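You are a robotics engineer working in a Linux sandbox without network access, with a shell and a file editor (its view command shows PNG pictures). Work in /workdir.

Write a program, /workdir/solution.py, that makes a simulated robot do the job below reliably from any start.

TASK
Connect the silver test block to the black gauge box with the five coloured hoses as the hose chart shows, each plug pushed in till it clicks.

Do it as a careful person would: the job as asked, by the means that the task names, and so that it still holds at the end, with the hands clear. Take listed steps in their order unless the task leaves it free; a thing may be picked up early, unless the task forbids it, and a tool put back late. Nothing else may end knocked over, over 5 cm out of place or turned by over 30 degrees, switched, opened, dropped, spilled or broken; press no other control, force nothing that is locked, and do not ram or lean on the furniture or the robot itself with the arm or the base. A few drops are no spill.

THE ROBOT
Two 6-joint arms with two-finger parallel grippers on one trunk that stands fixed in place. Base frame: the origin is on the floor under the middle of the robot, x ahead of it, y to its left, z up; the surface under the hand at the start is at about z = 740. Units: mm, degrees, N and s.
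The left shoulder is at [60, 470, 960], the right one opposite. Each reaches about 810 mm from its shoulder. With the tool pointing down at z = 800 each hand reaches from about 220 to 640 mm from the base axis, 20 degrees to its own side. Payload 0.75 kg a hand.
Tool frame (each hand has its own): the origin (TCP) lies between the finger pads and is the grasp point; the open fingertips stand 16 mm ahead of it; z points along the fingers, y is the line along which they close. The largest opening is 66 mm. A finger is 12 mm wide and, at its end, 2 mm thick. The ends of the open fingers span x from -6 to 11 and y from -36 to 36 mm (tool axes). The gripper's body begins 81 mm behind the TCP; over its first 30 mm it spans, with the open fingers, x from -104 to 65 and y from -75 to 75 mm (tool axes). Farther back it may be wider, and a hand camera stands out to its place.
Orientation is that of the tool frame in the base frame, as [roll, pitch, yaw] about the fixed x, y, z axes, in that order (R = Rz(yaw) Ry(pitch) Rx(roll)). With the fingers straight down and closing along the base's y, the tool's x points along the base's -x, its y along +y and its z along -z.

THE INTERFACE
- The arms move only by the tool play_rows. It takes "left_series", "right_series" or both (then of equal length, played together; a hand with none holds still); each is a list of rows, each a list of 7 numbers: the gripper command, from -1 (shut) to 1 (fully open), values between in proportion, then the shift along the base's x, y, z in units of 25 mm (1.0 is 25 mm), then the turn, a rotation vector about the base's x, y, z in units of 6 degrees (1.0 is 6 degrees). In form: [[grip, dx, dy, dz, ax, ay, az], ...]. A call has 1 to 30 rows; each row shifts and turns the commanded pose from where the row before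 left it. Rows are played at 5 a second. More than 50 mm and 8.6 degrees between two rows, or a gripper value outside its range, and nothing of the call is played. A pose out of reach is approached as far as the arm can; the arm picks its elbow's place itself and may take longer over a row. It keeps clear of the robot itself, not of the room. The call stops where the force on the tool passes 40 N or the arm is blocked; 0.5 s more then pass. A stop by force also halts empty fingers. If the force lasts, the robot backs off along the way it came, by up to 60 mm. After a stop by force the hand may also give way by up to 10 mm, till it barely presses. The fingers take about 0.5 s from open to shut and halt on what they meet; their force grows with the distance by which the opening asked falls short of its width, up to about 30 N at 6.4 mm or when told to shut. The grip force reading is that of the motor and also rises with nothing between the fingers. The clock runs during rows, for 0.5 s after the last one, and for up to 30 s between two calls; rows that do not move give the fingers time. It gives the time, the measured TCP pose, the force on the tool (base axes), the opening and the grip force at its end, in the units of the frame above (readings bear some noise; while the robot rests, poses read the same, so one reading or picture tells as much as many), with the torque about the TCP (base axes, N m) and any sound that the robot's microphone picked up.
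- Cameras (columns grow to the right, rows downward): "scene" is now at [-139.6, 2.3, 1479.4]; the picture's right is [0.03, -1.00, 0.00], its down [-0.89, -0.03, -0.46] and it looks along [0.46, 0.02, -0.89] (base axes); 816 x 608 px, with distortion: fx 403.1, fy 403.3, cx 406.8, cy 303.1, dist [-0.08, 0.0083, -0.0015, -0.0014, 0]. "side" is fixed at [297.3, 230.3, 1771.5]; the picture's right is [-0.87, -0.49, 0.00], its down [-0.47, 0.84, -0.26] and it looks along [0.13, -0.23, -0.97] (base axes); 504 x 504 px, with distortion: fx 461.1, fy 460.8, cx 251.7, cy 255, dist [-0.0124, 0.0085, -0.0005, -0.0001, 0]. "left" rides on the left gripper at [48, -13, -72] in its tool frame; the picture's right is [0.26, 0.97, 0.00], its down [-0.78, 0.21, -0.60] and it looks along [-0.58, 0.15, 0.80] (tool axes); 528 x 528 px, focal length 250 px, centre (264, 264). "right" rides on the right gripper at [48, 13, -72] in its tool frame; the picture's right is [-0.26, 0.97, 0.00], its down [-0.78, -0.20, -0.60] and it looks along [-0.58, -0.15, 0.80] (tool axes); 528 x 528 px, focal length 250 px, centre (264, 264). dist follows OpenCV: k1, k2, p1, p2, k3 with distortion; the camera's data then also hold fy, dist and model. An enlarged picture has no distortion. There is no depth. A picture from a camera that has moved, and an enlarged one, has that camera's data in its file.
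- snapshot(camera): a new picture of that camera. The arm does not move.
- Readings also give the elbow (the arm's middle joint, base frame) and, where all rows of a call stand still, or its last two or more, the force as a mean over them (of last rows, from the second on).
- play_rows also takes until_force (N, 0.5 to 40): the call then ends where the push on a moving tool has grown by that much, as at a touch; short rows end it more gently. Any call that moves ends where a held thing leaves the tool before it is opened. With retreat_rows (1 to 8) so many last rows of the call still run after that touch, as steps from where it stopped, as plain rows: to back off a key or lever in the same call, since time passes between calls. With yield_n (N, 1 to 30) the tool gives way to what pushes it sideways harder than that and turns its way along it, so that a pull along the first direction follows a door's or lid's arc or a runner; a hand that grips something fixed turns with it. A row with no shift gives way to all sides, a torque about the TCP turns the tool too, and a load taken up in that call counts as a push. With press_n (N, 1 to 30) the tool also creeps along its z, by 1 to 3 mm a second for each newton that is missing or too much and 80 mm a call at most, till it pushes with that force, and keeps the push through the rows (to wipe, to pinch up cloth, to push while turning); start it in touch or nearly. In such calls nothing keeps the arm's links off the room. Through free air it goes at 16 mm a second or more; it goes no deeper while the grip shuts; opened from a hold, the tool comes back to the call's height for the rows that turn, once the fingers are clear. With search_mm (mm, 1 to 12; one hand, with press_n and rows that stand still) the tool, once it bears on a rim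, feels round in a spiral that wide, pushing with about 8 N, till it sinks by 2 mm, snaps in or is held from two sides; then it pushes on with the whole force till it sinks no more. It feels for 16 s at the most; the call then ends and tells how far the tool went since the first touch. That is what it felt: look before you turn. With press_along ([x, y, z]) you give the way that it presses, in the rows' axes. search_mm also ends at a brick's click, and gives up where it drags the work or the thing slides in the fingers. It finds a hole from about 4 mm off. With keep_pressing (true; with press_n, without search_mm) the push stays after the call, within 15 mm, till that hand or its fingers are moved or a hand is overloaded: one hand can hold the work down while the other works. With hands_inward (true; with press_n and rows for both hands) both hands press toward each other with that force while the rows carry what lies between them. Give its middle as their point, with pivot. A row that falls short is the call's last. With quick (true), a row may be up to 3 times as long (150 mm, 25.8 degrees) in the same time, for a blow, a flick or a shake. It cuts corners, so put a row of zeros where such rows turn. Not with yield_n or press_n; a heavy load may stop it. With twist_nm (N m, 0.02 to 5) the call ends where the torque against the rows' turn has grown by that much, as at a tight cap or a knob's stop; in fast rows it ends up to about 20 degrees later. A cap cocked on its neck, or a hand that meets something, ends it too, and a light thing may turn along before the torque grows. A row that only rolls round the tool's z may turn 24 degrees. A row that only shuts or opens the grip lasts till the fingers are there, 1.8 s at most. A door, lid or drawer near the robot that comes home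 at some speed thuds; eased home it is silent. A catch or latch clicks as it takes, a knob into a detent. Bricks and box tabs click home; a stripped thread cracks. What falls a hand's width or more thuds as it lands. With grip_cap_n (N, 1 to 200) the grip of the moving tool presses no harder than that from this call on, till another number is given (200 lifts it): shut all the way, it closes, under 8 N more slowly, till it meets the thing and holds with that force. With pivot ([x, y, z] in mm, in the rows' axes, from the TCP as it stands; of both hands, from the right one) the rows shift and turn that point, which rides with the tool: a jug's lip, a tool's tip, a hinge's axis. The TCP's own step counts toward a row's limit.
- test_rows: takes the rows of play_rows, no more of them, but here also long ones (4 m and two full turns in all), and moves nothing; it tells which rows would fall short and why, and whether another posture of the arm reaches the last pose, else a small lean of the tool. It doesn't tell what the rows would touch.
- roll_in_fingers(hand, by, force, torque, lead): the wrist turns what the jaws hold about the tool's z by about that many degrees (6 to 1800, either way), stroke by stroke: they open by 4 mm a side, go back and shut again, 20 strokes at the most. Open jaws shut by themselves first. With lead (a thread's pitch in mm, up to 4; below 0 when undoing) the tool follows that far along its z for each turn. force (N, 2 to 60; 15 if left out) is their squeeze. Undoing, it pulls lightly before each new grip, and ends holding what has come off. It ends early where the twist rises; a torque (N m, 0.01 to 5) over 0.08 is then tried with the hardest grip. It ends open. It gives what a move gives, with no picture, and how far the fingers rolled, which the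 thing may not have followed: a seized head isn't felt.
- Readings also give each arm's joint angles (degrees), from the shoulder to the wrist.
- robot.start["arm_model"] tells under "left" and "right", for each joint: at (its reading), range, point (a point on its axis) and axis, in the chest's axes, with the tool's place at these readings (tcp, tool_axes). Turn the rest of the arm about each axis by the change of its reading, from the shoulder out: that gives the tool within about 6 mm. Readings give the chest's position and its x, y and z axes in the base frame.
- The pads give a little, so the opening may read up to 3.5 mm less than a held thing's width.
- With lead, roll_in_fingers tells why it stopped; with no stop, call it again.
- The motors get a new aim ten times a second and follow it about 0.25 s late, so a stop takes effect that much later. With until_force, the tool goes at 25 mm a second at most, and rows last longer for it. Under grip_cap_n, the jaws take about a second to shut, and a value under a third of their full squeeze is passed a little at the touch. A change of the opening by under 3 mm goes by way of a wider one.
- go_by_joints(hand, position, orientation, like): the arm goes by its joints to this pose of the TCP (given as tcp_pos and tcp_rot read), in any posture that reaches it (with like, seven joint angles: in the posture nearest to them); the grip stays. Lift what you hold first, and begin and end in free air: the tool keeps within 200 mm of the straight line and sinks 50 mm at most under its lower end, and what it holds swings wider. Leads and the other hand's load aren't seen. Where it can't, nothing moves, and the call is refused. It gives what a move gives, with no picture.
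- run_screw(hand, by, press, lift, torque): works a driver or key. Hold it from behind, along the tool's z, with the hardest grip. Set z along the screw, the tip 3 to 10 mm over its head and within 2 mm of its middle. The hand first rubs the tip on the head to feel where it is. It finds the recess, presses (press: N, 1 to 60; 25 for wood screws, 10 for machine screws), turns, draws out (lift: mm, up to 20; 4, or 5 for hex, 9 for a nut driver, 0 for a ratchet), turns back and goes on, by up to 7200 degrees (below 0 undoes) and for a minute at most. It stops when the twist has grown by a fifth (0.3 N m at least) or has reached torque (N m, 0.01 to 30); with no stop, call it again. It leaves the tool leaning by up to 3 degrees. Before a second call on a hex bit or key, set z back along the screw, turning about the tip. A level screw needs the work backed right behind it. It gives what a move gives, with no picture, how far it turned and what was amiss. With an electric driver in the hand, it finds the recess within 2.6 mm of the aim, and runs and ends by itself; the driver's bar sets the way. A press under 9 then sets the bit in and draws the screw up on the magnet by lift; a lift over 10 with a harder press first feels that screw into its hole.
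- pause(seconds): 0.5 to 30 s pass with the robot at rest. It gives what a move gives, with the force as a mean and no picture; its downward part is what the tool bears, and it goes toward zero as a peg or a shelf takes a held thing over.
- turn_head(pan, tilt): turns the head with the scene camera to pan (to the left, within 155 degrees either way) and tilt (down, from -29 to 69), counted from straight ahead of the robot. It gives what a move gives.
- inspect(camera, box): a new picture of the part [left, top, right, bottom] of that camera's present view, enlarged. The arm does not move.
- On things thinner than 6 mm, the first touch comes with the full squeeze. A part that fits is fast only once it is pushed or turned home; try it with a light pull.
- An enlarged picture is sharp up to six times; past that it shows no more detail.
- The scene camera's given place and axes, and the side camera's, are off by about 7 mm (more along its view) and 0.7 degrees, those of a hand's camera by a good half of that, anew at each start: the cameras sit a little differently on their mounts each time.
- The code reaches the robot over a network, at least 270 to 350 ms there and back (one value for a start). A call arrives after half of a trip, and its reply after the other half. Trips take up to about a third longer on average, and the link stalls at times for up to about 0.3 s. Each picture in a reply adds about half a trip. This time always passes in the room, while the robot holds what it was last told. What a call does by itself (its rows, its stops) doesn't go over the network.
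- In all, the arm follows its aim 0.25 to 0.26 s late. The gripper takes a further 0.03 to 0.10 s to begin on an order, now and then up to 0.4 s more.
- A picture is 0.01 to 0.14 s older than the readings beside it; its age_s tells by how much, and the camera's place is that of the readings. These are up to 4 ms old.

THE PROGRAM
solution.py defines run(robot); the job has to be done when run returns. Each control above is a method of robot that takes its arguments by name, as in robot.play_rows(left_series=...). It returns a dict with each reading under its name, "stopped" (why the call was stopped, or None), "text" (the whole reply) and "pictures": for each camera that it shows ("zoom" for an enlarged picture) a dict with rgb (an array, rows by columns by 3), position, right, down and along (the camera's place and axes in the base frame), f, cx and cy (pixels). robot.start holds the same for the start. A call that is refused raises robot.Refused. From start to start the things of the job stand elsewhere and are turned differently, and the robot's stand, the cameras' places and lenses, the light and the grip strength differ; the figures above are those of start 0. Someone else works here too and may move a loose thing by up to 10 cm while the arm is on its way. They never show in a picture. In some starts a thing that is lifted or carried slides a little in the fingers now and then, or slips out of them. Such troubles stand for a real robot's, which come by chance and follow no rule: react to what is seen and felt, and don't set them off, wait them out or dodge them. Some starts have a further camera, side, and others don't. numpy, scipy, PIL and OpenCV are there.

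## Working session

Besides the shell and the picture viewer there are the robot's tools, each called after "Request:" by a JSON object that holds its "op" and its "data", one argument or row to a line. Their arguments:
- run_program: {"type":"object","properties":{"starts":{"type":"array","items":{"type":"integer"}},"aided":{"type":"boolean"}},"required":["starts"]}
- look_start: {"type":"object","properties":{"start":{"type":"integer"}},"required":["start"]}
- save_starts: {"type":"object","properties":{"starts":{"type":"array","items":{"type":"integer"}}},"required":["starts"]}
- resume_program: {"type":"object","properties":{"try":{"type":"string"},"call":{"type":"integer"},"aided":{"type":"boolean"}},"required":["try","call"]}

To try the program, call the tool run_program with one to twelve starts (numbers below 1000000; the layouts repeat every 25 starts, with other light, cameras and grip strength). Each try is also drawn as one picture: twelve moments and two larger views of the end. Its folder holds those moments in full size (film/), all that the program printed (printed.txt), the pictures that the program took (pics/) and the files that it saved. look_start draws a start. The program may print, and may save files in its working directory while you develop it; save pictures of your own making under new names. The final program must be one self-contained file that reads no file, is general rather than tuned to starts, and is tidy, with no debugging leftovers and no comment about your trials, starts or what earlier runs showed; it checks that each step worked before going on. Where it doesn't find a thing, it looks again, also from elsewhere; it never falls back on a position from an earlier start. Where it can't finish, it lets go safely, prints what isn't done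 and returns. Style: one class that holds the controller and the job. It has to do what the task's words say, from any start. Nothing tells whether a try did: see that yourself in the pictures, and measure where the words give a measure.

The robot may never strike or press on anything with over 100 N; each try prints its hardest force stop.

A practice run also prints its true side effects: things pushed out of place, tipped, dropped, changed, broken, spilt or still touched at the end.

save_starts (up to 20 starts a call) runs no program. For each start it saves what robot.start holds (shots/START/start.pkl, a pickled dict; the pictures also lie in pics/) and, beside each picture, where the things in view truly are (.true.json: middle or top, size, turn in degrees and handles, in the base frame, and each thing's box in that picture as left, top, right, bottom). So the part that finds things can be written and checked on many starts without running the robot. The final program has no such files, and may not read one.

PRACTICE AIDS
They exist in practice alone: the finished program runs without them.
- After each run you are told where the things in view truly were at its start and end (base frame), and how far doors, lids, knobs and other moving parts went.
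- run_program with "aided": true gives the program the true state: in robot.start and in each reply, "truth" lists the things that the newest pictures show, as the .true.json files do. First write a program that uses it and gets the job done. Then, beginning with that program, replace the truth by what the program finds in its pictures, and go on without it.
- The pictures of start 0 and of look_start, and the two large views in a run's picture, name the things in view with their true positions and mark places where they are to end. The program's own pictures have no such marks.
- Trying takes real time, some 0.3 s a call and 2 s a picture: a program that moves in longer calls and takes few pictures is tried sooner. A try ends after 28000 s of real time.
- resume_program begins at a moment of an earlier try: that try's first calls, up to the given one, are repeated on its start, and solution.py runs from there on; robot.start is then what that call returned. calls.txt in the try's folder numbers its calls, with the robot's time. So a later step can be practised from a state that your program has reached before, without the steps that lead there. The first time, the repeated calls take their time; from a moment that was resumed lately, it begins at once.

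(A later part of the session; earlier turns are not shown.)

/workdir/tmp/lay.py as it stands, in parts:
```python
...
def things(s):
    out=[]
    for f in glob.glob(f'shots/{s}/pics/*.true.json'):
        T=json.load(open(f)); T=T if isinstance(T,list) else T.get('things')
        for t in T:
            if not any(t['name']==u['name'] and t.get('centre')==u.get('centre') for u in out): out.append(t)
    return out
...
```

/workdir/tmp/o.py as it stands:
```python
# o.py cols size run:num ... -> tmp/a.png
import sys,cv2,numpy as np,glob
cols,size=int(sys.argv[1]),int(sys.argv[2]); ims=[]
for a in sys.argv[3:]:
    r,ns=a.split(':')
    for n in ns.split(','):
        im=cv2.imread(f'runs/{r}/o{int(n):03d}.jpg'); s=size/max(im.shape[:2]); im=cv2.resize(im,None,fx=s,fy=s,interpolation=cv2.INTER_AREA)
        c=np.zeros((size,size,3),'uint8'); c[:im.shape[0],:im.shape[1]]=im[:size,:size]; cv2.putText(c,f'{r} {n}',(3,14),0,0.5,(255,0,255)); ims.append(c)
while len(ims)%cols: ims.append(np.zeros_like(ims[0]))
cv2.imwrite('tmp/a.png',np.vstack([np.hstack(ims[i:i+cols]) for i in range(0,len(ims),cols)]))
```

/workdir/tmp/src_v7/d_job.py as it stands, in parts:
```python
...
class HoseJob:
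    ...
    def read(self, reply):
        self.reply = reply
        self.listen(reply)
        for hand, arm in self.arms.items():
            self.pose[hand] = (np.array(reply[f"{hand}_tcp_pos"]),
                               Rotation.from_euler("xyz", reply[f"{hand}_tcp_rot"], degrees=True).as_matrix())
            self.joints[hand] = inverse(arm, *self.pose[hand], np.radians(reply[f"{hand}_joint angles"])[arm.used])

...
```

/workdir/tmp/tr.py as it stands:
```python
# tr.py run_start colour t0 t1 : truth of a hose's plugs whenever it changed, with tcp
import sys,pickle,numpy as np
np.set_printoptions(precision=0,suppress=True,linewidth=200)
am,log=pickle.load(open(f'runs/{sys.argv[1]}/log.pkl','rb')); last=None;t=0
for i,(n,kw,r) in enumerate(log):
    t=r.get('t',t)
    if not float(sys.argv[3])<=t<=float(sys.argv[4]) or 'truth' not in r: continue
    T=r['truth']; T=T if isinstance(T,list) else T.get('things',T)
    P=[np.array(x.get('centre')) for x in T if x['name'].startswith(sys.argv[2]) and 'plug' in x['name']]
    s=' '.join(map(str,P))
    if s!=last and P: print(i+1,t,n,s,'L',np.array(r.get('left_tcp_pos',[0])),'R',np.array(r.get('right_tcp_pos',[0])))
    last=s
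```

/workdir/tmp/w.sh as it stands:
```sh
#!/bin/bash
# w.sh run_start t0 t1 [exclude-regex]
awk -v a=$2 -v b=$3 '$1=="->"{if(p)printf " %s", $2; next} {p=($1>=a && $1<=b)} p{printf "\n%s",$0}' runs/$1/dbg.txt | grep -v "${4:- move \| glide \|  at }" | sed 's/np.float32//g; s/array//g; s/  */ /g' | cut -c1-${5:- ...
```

View /workdir/tmp/a.png

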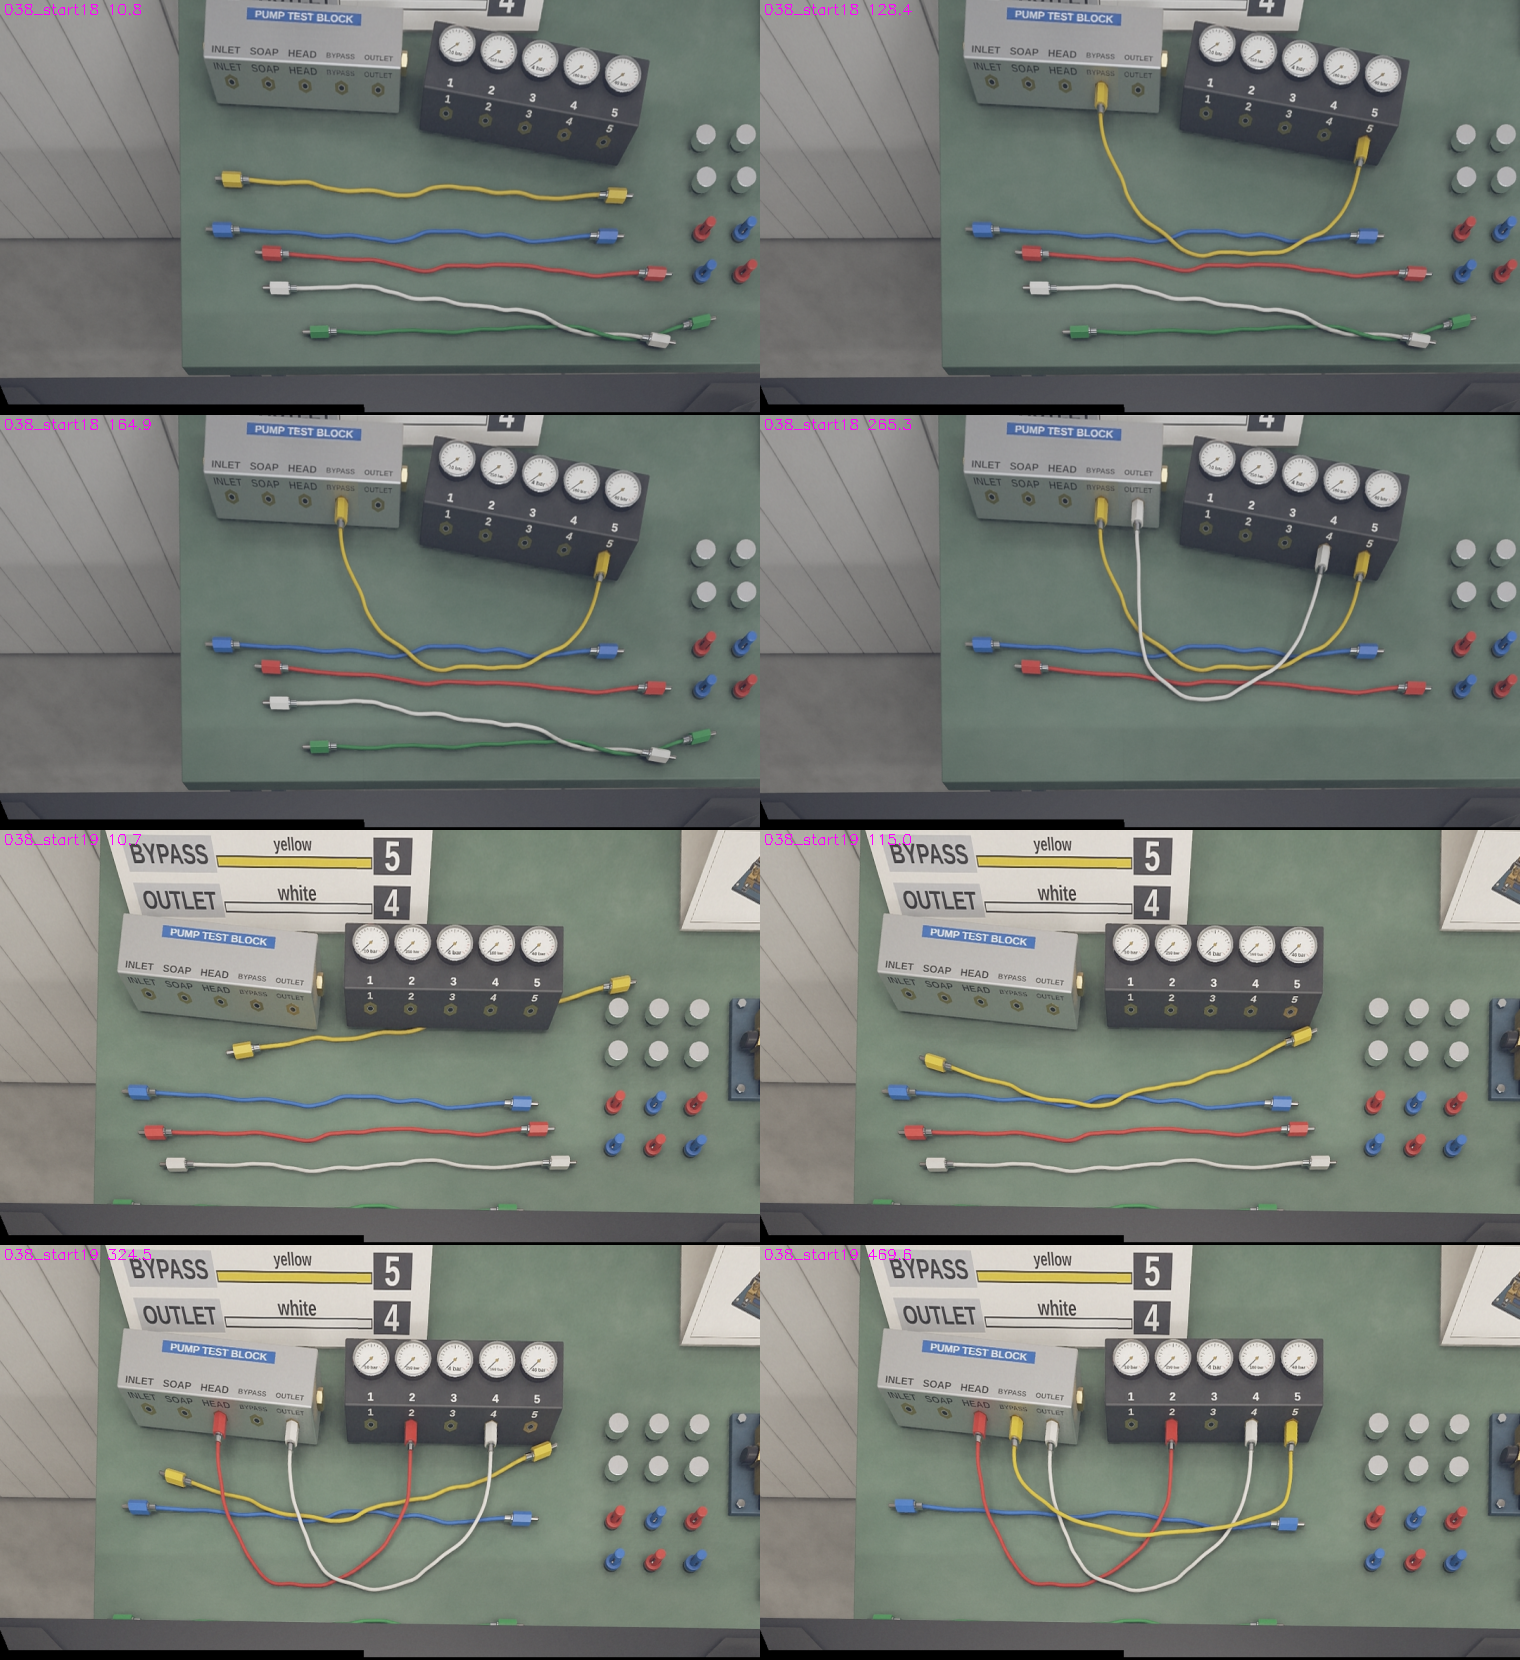

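```bash
cd /workdir && python3 tmp/tr.py 038_start18 green 160 200; python3 tmp/tr.py 038_start18 white 160 200 | tail -8; ls runs/038_start18/film; tmp/w.sh 038_start18 164 200 "zzz" 200| grep -v "hose\|box"; cat tmp/lay.py; python3 tmp/lay.py | head -60
```

```text
104 160.9 play_rows [280.  71. 747.] [ 292. -472.  748.] L [394. 116. 814.] R [ 360. -391.  811.]
121 185.3 play_rows [280.  71. 747.] [ 291. -473.  748.] L [349. 130. 762.] R [ 259. -408.  758.]
122 187.2 play_rows [281.  72. 747.] [ 283. -472.  748.] L [348. 131. 762.] R [ 259. -407.  758.]
123 189.3 play_rows [281.  73. 747.] [ 267. -456.  751.] L [347. 115. 806.] R [ 265. -391.  806.]
126 197.4 play_rows [135.  15. 149.] [164.  23.  54.] L [514.  -9. 817.] R [ 444. -254.  816.]
119 182.4 inspect [343. 127. 747.] [ 264. -412.  752.] L [0] R [0]
120 182.4 inspect [343. 127. 747.] [ 264. -412.  751.] L [0] R [0]
122 187.2 play_rows [343. 127. 747.] [ 263. -412.  753.] L [348. 131. 762.] R [ 259. -407.  758.]
123 189.3 play_rows [342. 112. 791.] [ 270. -396.  800.] L [347. 115. 806.] R [ 265. -391.  806.]
124 189.3 inspect [342. 112. 791.] [ 271. -396.  800.] L [0] R [0]
125 189.3 inspect [342. 111. 792.] [ 271. -396.  800.] L [0] R [0]
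126 197.4 play_rows [516. -16. 812.] [ 450. -251.  809.] L [514.  -9. 817.] R [ 444. -254.  816.]
127 199.9 play_rows [541. -17. 777.] [ 450. -251.  809.] L [538. -11. 781.] R [ 445. -254.  816.]
00_0s.png
01_29s.png
02_50s.png
03_75s.png
04_99s.png
05_124s.png
06_175s.png
07_220s.png
08_273s.png
09_343s.png
10_425s.png
11_506s.png

164.9 move left [300 470 980] err [ 1.6 -3.9 11.3] [-1.98 0.7 0.71]
164.9 move right [ 300 -470 980] err [ 0.2 -0.5 4.5] [ 0.99 0.42 -0.1 ]
164.9 order ('white', 'green', 'red', 'blue') [np.float64(8.9), np.float64(0.2), np.float64(0.3), np.float64(0.5), np.float64(0.4), np.float64(1.6)]
164.9 ==== connect white
173.3 move left [348.46 111.65 823.5 ] err [ -3.06 2.45 -10.6 ] [ 1.6 0.54 -0.15]
173.3 move right [ 270.42 -409.63 823.5 ] err [-3.62 -1.77 -3.2 ] [-1.03 1.11 0.62]
173.3 spot left [(([-3.46, 29.35]), 85.0, (1.13), (0.99))]
173.3 lying left [346.65 134.85 752.36] [ 1.65 -21.15 12.31] yaw 85.92 rel [ 7.39 -1.92 63.66] 22.28 q 0.66 o037
173.3 lying left [346.63 134.92 752.26] [ 1.63 -21.08 12.21] yaw -94.27 rel [ 7.38 -1.9 63.78] -21.27 q 0.50 o038
173.3 spot right [(([-13.82, 10.4 ]), -105.0, (1.02), (0.92))]
173.3 lying right [ 256.32 -408.8 749.1 ] [2.32 5.2 2.93] yaw -104.72 rel [ 29.97 -10.1 64.57] 23.68 q 0.73 o039
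173.3 lying right [ 256.37 -408.67 749.25] [2.37 5.33 3.07] yaw 75.20 rel [ 30.04 -10.07 64.38] -23.93 q 0.51 o040
173.3 grasp left [ 0.03 0.45 -0.89] 28.00
173.3 grasp right [-0.09 -0.36 -0.93] 28.00
178.1 move left [345.65 120.75 782.2 ] err [0.55 1.85 0.1 ] [ 0.23 0.25 -0.18]
178.1 move right [ 259.17 -397.95 780.15] err [ 0.03 -2.05 -0.25] [-0.18 -0.24 -0.47]
178.1 lying left [347.6 133.13 752.36] [ 0.95 -1.72 -0.01] yaw 86.03 rel [ 4.19 -0.63 31.65] 24.54 q 0.72 o041
178.1 lying right [ 257.1 -411.36 749. ] [ 0.78 -2.56 -0.1 ] yaw -105.04 rel [ 1.73 0.2 32.56] 22.33 q 0.73 o042
178.1 grasp left [ 0.03 0.45 -0.89] 28.00
178.1 grasp right [-0.09 -0.35 -0.93] 28.00
182.4 move left [347.32 129.1 762.64] err [1.38 0.6 1.06] [ 0.05 -0.09 0.32]
182.4 move right [ 257.9 -408.38 759.61] err [ 0.4 1.38 -0.01] [-0.34 -0.2 -0.15]
182.4 lying left [347.74 132.63 751.8 ] [ 0.14 -0.5 -0.55] yaw 85.98 rel [ 2.79 1.01 11.83] 23.99 q 0.67 o043
182.4 lying right [ 258.25 -412.95 749.04] [ 1.16 -1.59 0.03] yaw -105.39 rel [-0.52 1.13 10.83] 21.98 q 0.76 o044
189.3 move left [347.45 115.65 806.81] err [-0.05 -0.95 -0.71] [-0.08 0.27 -0.16]
189.3 move right [ 262.88 -392.94 803.58] err [2.32 2.24 2.32] [ 0.57 -0.55 -0.16]
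189.3 held left [ 3.09 0.59 10.94] pitch 24.07 yaw -0.37 q 0.63 gap 16.00 o045
189.3 held right [-0.56 -0.41 9.12] pitch 19.61 yaw 0.07 q 0.58 gap 16.00 o046
189.3 HEARD thud call 126
197.4 move left [515.83 -10.12 825. ] err [-2.33 0.82 -8.3 ] [ 0.21 2.67 -1.05]
197.4 move right [ 447.76 -250.96 825. ] err [-3.76 -3.04 -9.4 ] [-0.66 1.77 0.08]
199.9 move left [537.79 -11.41 782.98] err [ 0.71 0.01 -1.88] [0.34 0.08 0.13]
199.9 held left [ 3.22 0.58 10.95] pitch 23.91 yaw 0.12 q 0.67 gap 16.00 o047
199.9 socket left q 0.70 shown 0.71 sd [1.75 0.13 0.73] [0.73 1.89 1.77] rel [59.31 4.81 -0.14] o048
199.9 at [599.97 -14.46 772.96] [-1.74 -0.28 5.41] skew [ 0.76 -6.88 -3.7 ]
exec(open('tmp/k.py').read())
import json
def things(s):
    out=[]
    for f in glob.glob(f'shots/{s}/pics/*.true.json'):
        T=json.load(open(f)); T=T if isinstance(T,list) else T.get('things')
        for t in T:
            if not any(t['name']==u['name'] and t.get('centre')==u.get('centre') for u in out): out.append(t)
    return out
def boxes_of(s):
    o={t['name']:t for t in things(s)}; B={}
    for h,n,d in (('left','silver test block',40),('right','black gauge box',45)):
        if n in o:
            t=o[n]; A=heading(t['yaw']%180-90); B[h]=SimpleNamespace(pos=np.r_[np.array(t['centre'][:2])-d*A[:2,0],776],axes=A,t=t)
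    return B
st=pickle.load(open('shots/0/start.pkl','rb'))
ARMS={h:make_arm(st['arm_model'][h],np.array(st['chest position'])) for h in HANDS}
```

```bash
cd /workdir && python3 tmp/o.py 4 400 038_start18:39,42,44,46
```

```text
(no output)
```

View /workdir/tmp/a.png

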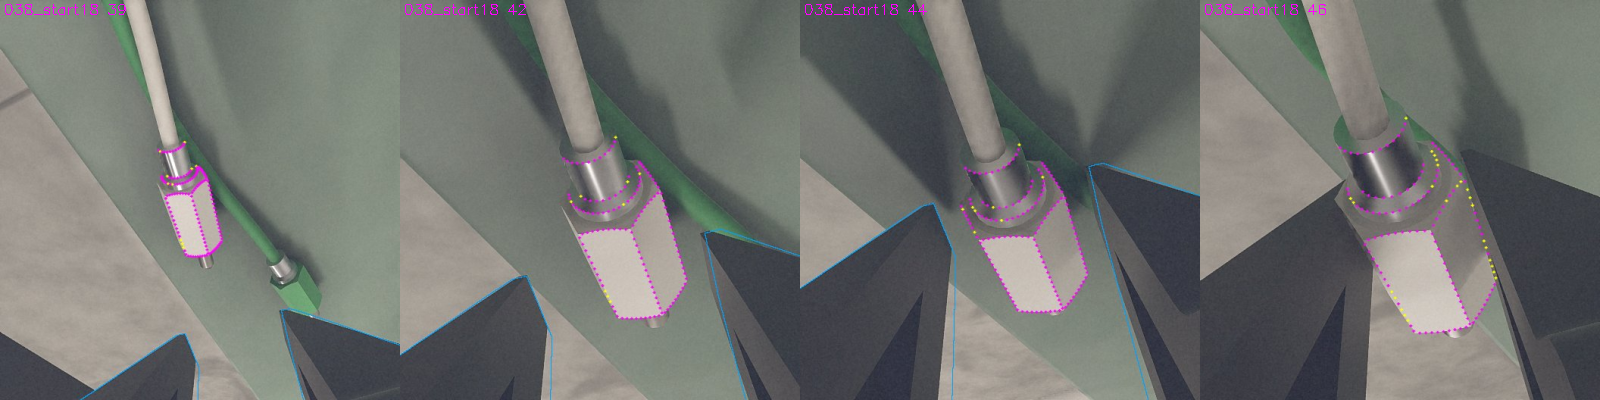

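```bash
cd /workdir && python3 tmp/sv.py 2 760 038_start14:20,123,329,371,474,600 && tmp/w.sh 038_start14 329 372 "zzz" 200 | head -50;  tmp/w.sh 038_start14 474 500 "zzz" 200 | head -50
```

```text
329.4 move left [300 470 980] err [ 2.2 -4.6 15. ] [-0.56 -1.56 0.69]
329.4 move right [ 300 -470 980] err [2.4 3.4 8.4] [-0. -0.99 0. ]
329.4 box left [507.5 170.5] 16.65 1.26 1.83
329.4 box right [ 469.5 -135.5] -4.95 1.00 1.20
329.4 hose green 602 {'red'} [('right', ([ 220., -256.]), -90.0, (1.38), set()), ('left', ([246., 301.]), 90.0, (1.33), set())]
329.4 hose red 505 set() [('right', ([ 298., -314.]), -90.0, (1.39), set())]
329.4 order ('red', 'green') [np.float64(-0.1)]
329.4 ==== connect red
329.4 test_rows: left hand would fall short: row 1 (row 1: the arm would meet the robot's body; short by 27.0 mm and 3.0 degrees; no clear posture reaches the last pose from here; it does with the too
329.4 grasp left [-0.14 0.17 -0.98] 28.00
329.4 FETCH left red [260. 46.] 190.72 22.00
338.5 move left [260. 39.03 823.5 ] err [ 0.4 4.77 -11.1 ] [ 1.8 0.13 -0.03]
338.5 take left [12.78 2.08] 93.66 22.00
338.5 grasp left [-0.01 0.17 -0.98] 28.00
341.1 move left [267.56 55.18 786.38] err [-2.26 0.72 -0.08] [-0.12 0.29 -0.11]
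341.1 take left [ 0.02 -0.09] 93.89 22.00
341.1 grasp left [-0.01 0.17 -0.98] 28.00
343.5 move left [267.58 55.09 763.38] err [1.42 0.61 0.72] [-0.08 -0.3 -0.05]
344.7 glide left [ 0. 0. -2.5] err [-0.03 -0.1 -0.3 ] [ 0 1 0 0 -1 0]
346.0 glide left [ 0. 0. -2.5] err [0.12 0.07 0. ] [ 0 1 0 0 -1 0]
347.3 glide left [ 0. 0. -2.5] err [ 0.24 -0.59 1.1 ] [ 0 1 0 0 -1 0]
348.5 glide left [ 0. 0. -2.5] err [ 0.21 -0.69 0.6 ] [ 0 1 0 0 -1 0]
349.8 glide left [ 0. 0. -2.5] err [ 0.1 -0.03 2.5 ] [ 0 1 0 0 -1 0]
354.1 glide left [ 0. 0. -2.5] err [ 0.38 -0.11 2.5 ] [ 0 1 0 0 -1 0]
357.1 took 3.60 [-0.3, -3.1, 5.6] [ 4.42 -0.59 -1.08]
357.1 LAY left [311.6 -29.8 748.5] 80 190.72
360.1 move left [311.6 -29.8 838.5] err [ 0.7 -1.6 -11. ] [-3.33 -1.02 -0.24]
362.3 move left [311.6 -29.8 762.5] err [-1.9 5. -1.3] [-1.9 -0.97 -0.31]
366.6 move left [306.38 -32.1 815.11] err [ 1.82 -3.6 0.69] [-0.97 -0.33 -0.27]
371.1 move left [300 470 980] err [-0.7 -4.8 16.5] [-2.19 0.77 0.42]
371.1 move right [ 300 -470 980] err [-0.1 0.4 -4.1] [ 0.07 0.78 -0.3 ]
371.1 box left [507.5 170.5] 16.65 1.26 1.83
371.1 box right [ 469.5 -135.5] -4.95 1.00 1.20
371.1 hose green 575 set() [('right', ([ 220., -256.]), -85.0, (1.38), set()), ('left', ([247., 302.]), 85.0, (1.32), set())]
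371.1 hose red 594 set() [('left', ([240., 143.]), 120.0, (1.4), set()), ('right', ([ 322., -398.]), -80.0, (1.31), set())]
371.1 order ('green', 'red') [np.float64(0.4)]
371.1 ==== connect green

474.0 move left [300 470 980] err [ 2. -3.5 8.8] [-0.49 -0.92 0.4 ]
474.0 move right [ 300 -470 980] err [ 3. 3.6 14.5] [-0.01 -1.98 -0.28]
474.0 box left [507.5 170.5] 16.65 1.28 1.84
474.0 box right [ 469.25 -135.75] -4.80 1.02 1.20
474.0 hose red 596 {'green'} [('left', ([275., 160.]), 100.0, (1.4), set()), ('right', ([ 322., -398.]), -80.0, (1.34), set())]
474.0 order ('red',) []
474.0 ==== connect red
481.5 move left [271.64 152.2 823.5 ] err [-1.24 4.5 -7. ] [1.4 0.71 0.19]
481.5 move right [ 319.91 -376.52 823.5 ] err [-2.61 -2.88 -5.1 ] [-0.49 1.04 -0.15]
481.5 spot left [(([8.96, 5.02]), 110.0, (1.23), (0.83))]
481.5 lying left [278.27 167.09 749.17] [ 0.27 -4.91 1.57] yaw 105.88 rel [ 18.42 -10.22 64.6 ] 20.04 q 0.69 o091
481.5 lying left [278.45 166.32 750. ] [ 0.45 -5.68 2.4 ] yaw -74.39 rel [ 18.8 -10.26 63.52] -21.04 q 0.53 o092
481.5 CROWDED left
481.5 spot right [(([ 8.48, -1.7 ]), -80.0, (1.35), (1.0)), (([53.48, 0.3 ]), -30.0, (0.95), (0.5))]
481.5 lying right [ 328.46 -388.73 751.05] [-2.54 4.27 2.6 ] yaw -81.41 rel [16.55 11.93 65.75] 20.00 q 0.78 o093
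481.5 lying right [ 328.44 -388.6 751.16] [-2.56 4.4 2.72] yaw 98.56 rel [16.62 11.93 65.6 ] -20.19 q 0.60 o094
481.5 CROWDED right
481.5 grasp left [-0.12 0.41 -0.9 ] 28.00
481.5 grasp right [ 0.06 -0.41 -0.91] 28.00
486.3 move left [281.9 154.32 782.9 ] err [-0.2 -0.72 -1.5 ] [ 0.08 -0.07 -0.23]
486.3 move right [ 326.57 -376.2 785.03] err [0.13 0.6 3.17] [ 0.05 -0.27 0.63]
486.3 lying left [278.21 166.08 748.63] [-0.06 -1.01 -0.55] yaw 105.81 rel [ 1.96 0.15 34.82] 22.05 q 0.71 o095
486.3 lying right [ 330.13 -387.12 751.61] [1.66 1.61 0.56] yaw -81.19 rel [ 5.35 1.32 37.99] 22.16 q 0.76 o096
486.3 grasp left [-0.12 0.41 -0.9 ] 28.00
486.3 grasp right [ 0.06 -0.4 -0.91] 28.00
490.4 STOPPED stopped in row 5 (right hand): the force on the tool passed its limit at 50 N (the readings are from after the stop); the commanded pose is now the measured one
490.4 lying left [277.85 166.36 748.49] [-0.36 0.29 -0.14] yaw 105.75 rel [ 5.39 -0.57 24.97] 22.68 q 0.71 o097
490.4 lying right [ 331.81 -386.79 752.04] [1.68 0.33 0.44] yaw -81.14 rel [ 5.85 -2.98 38.4 ] 21.87 q 0.80 o098
490.4 grasp left [-0.12 0.41 -0.9 ] 28.00
490.4 grasp right [ 0.06 -0.4 -0.91] 28.00
495.0 move left [278.89 162.69 762.35] err [-0.19 -0.29 -1.75] [ 0.09 0.12 -0.11]
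495.0 move right [ 331.26 -383.27 766. ] err [ 2.84 1.57 -1.2 ] [ 0.07 -0.36 0.2 ]
495.0 lying left [280.34 167.05 747.41] [ 2.48 0.69 -1.08] yaw 105.44 rel [ 2.16 -3.24 12.65] 20.47 q 0.73 o099
495.0 lying right [ 337.37 -385.55 751.24] [ 5.57 1.24 -0.8 ] yaw -80.28 rel [ 3.12 3.85 13.83] 21.97 q 0.78 o100
495.0 grasp left [-0.12 0.44 -0.89] 28.00
495.0 grasp right [ 0.07 -0.4 -0.91] 28.00
498.7 move left [281.43 163.09 761.16] err [0.37 0.21 2.14] [ 0.04 0.01 -0.24]
498.7 move right [ 336.77 -382.05 765.2 ] err [-5.37 -3.15 -2.6 ] [-0.63 0.91 -0.37]
498.7 lying left [280.61 166.99 747.51] [ 0.27 -0.07 0.1 ] yaw 105.41 rel [ 3.44 0.21 15.23] 22.07 q 0.71 o101
498.7 lying right [ 334.99 -386.18 751.39] [-2.38 -0.64 0.15] yaw -83.23 rel [ 4.74 3.91 11.27] 22.37 q 0.76 o102
```

View /workdir/tmp/a.png

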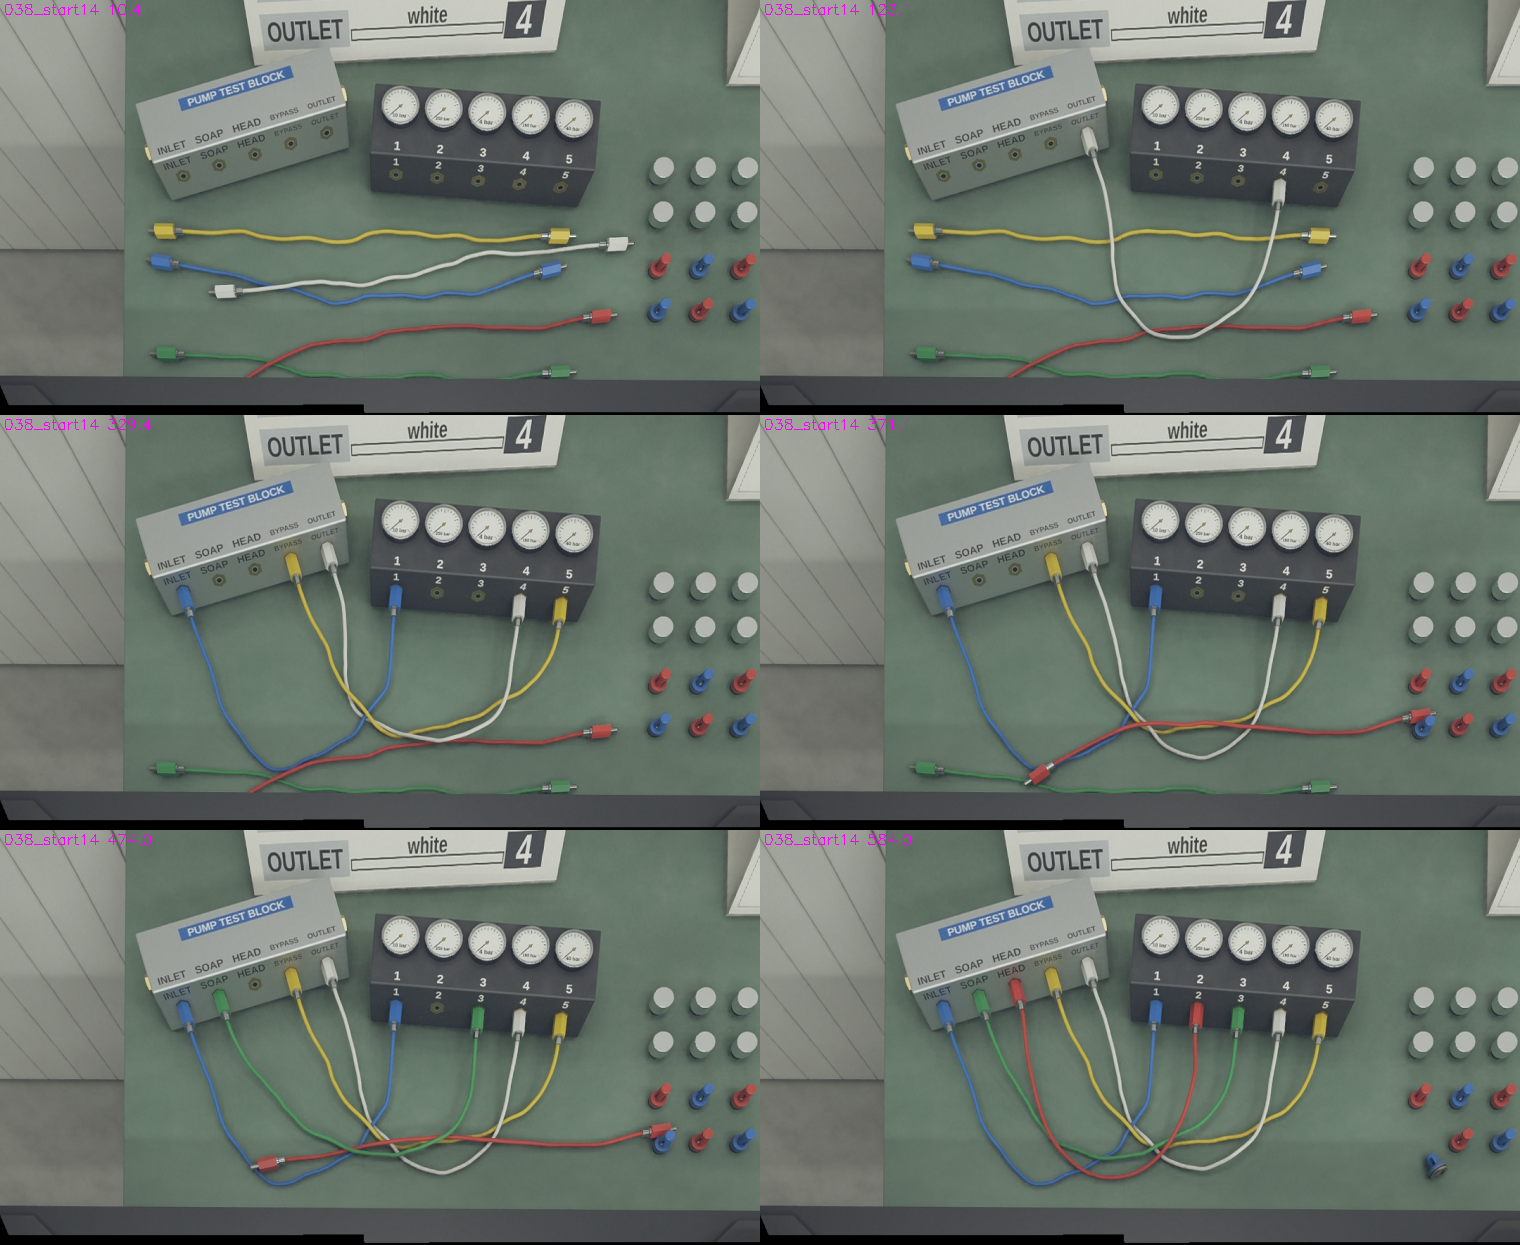

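```bash
cd /workdir && cat > tmp/n1.py <<'E'
exec(open('tmp/lay.py').read())
for s in range(25):
    T=things(s)
    P=[(t['name'].split()[0],np.round(t['centre'][:2]).astype(int).tolist()) for t in T if 'plug' in t['name'] and t['centre'][0]<250]
    names=[t['name'] for t in T if 'plug' in t['name']]
    print(s,len(names),P)
E
python3 tmp/n1.py; for a in "6 36 50" "6 462 476" "6 505 520" "19 340 352" "4 70 84"; do set -- $a; echo "== $a"; tmp/w.sh 038_start$1 $2 $3 "zzz" 190 | grep -v "lying\|grasp\|hose\|box"; done
```

```text
0 10 []
1 10 []
2 10 [('green', [218, 351]), ('green', [232, -197])]
3 10 [('green', [245, 258]), ('green', [237, -290])]
4 10 []
5 10 []
6 10 [('green', [232, 393]), ('green', [230, -155])]
7 10 []
8 10 [('green', [223, 331]), ('green', [243, -217])]
9 10 [('green', [232, 274]), ('green', [234, -274])]
10 10 [('green', [249, -349]), ('white', [225, 279])]
11 10 []
12 10 [('green', [244, 398]), ('green', [239, -150])]
13 10 [('green', [242, 293]), ('green', [245, -255])]
14 10 [('green', [247, 303]), ('green', [225, -243]), ('red', [188, 227])]
15 10 [('green', [227, 206]), ('green', [234, -342])]
16 10 [('white', [230, 329])]
17 10 [('green', [237, 367]), ('green', [222, -181])]
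18 10 []
19 10 [('green', [214, 371]), ('green', [216, -177])]
20 10 []
21 10 []
22 10 [('green', [244, 159]), ('green', [230, -389])]
23 10 []
24 10 [('green', [247, 376]), ('green', [244, -172])]
== 6 36 50

 38.6 move right [ 468.95 -222.12 760.84] err [ 0.55 6.92 13.86] [ 0.64 -0.93 0.31]
 38.6 move left [501.21 318.01 757.69] err [-0.21 -0.41 0.31] [-0.41 -0.33 0.06]
 42.4 move right [ 469.42 -222.38 760.5 ] err [ 1.58 6.78 13.2 ] [ 1. -1.77 0.33]
 44.9 STOPPED stopped in row 2 (right hand): the force on the tool passed its limit at 40 N (the readings are from after the stop); the commanded pose is now the measured one
== 6 462 476

464.2 move right [ 236.94 -154.82 763.31] err [ 0.76 -1.08 0.49] [ 0.17 -0.09 0.29]
464.2 move left [230.78 385.79 760.02] err [ 0.52 -0.99 0.88] [ 0.08 -0.19 0.02]
471.4 STOPPED stopped in row 6 (left hand): the held thing left the tool; the commanded pose is now the measured one
471.4 held right [ 3.28 -0.4 14.9 ] pitch 23.61 yaw -0.25 q 0.63 gap 14.70 o101
471.4 EMPTY left 0.00
474.2 move right [ 236.6 -155.6 769.4] err [-1.2 -1.9 -3. ] [-0.2 -0.03 -0.3 ]
474.2 move left [230.5 385.1 766.5] err [ 4.7 -1.1 4.5] [-0.4 -1.03 -0.09]
474.2 MISSED ['left']
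475.3 STOPPED stopped in row 1 (left hand): the force on the tool passed its limit at 49 N (the readings are from after the stop); the commanded pose is now the measured one
== 6 505 520

509.1 move right [ 237.81 -138.36 809.31] err [ 0.69 0.86 -0.21] [-0.04 0.18 -0.48]
509.1 move left [232.03 371.47 806.17] err [0.87 1.23 0.63] [ 0.1 -0. 0.1]
509.1 held right [ 2.66 -0.65 16.34] pitch 23.76 yaw -0.84 q 0.67 gap 14.10 o110
509.1 held left [ 0.44 0.55 16.73] pitch 21.81 yaw 0.80 q 0.74 gap 14.10 o111
513.5 STOPPED stopped in row 9 (left hand): the held thing left the tool; the commanded pose is now the measured one
517.4 move left [280.83 352.64 962.88] err [ -2.53 1.46 -10.28] [0.66 1.2 0.33]
== 19 340 352

342.4 move left [413.24 299.62 755.71] err [-1.04 0.08 0.89] [-0.25 -0.12 -0.67]
342.4 move right [ 460.5 -206.99 761.86] err [-4.9 1.39 2.24] [ 0.01 0.25 -0.71]
345.9 move right [ 460.35 -207.1 761.01] err [-3.45 2.3 -0.31] [ 0.16 0.07 -0.15]
348.7 STOPPED stopped in row 3 (right hand): the force on the tool passed its limit at 40 N (the readings are from after the stop); the commanded pose is now the measured one
== 4 70 84

 70.6 swing right 31.18 5.54 [0.44 5.99 2.78] [20.4, 9.9, 4.1] 46.20
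 77.5 move left [457. 673.3 934.7] err [ 5.1 -4.2 3.5] [-1.43 -0.06 -0.09]
 77.5 swing right 31.36 5.54 [0.36 4.67 2.56] [16.4, 7.5, 2.5] 46.20
 78.9 SHORT ["right hand out of reach, approached as far as the arm canrow 2 (row 2: the arm can't take that pose from this posture; short by 5.0 mm and 1.0 degrees)"]
 80.7 STOPPED stopped in row 2 (right hand): the held thing left the tool; the commanded pose is now the measured one
```

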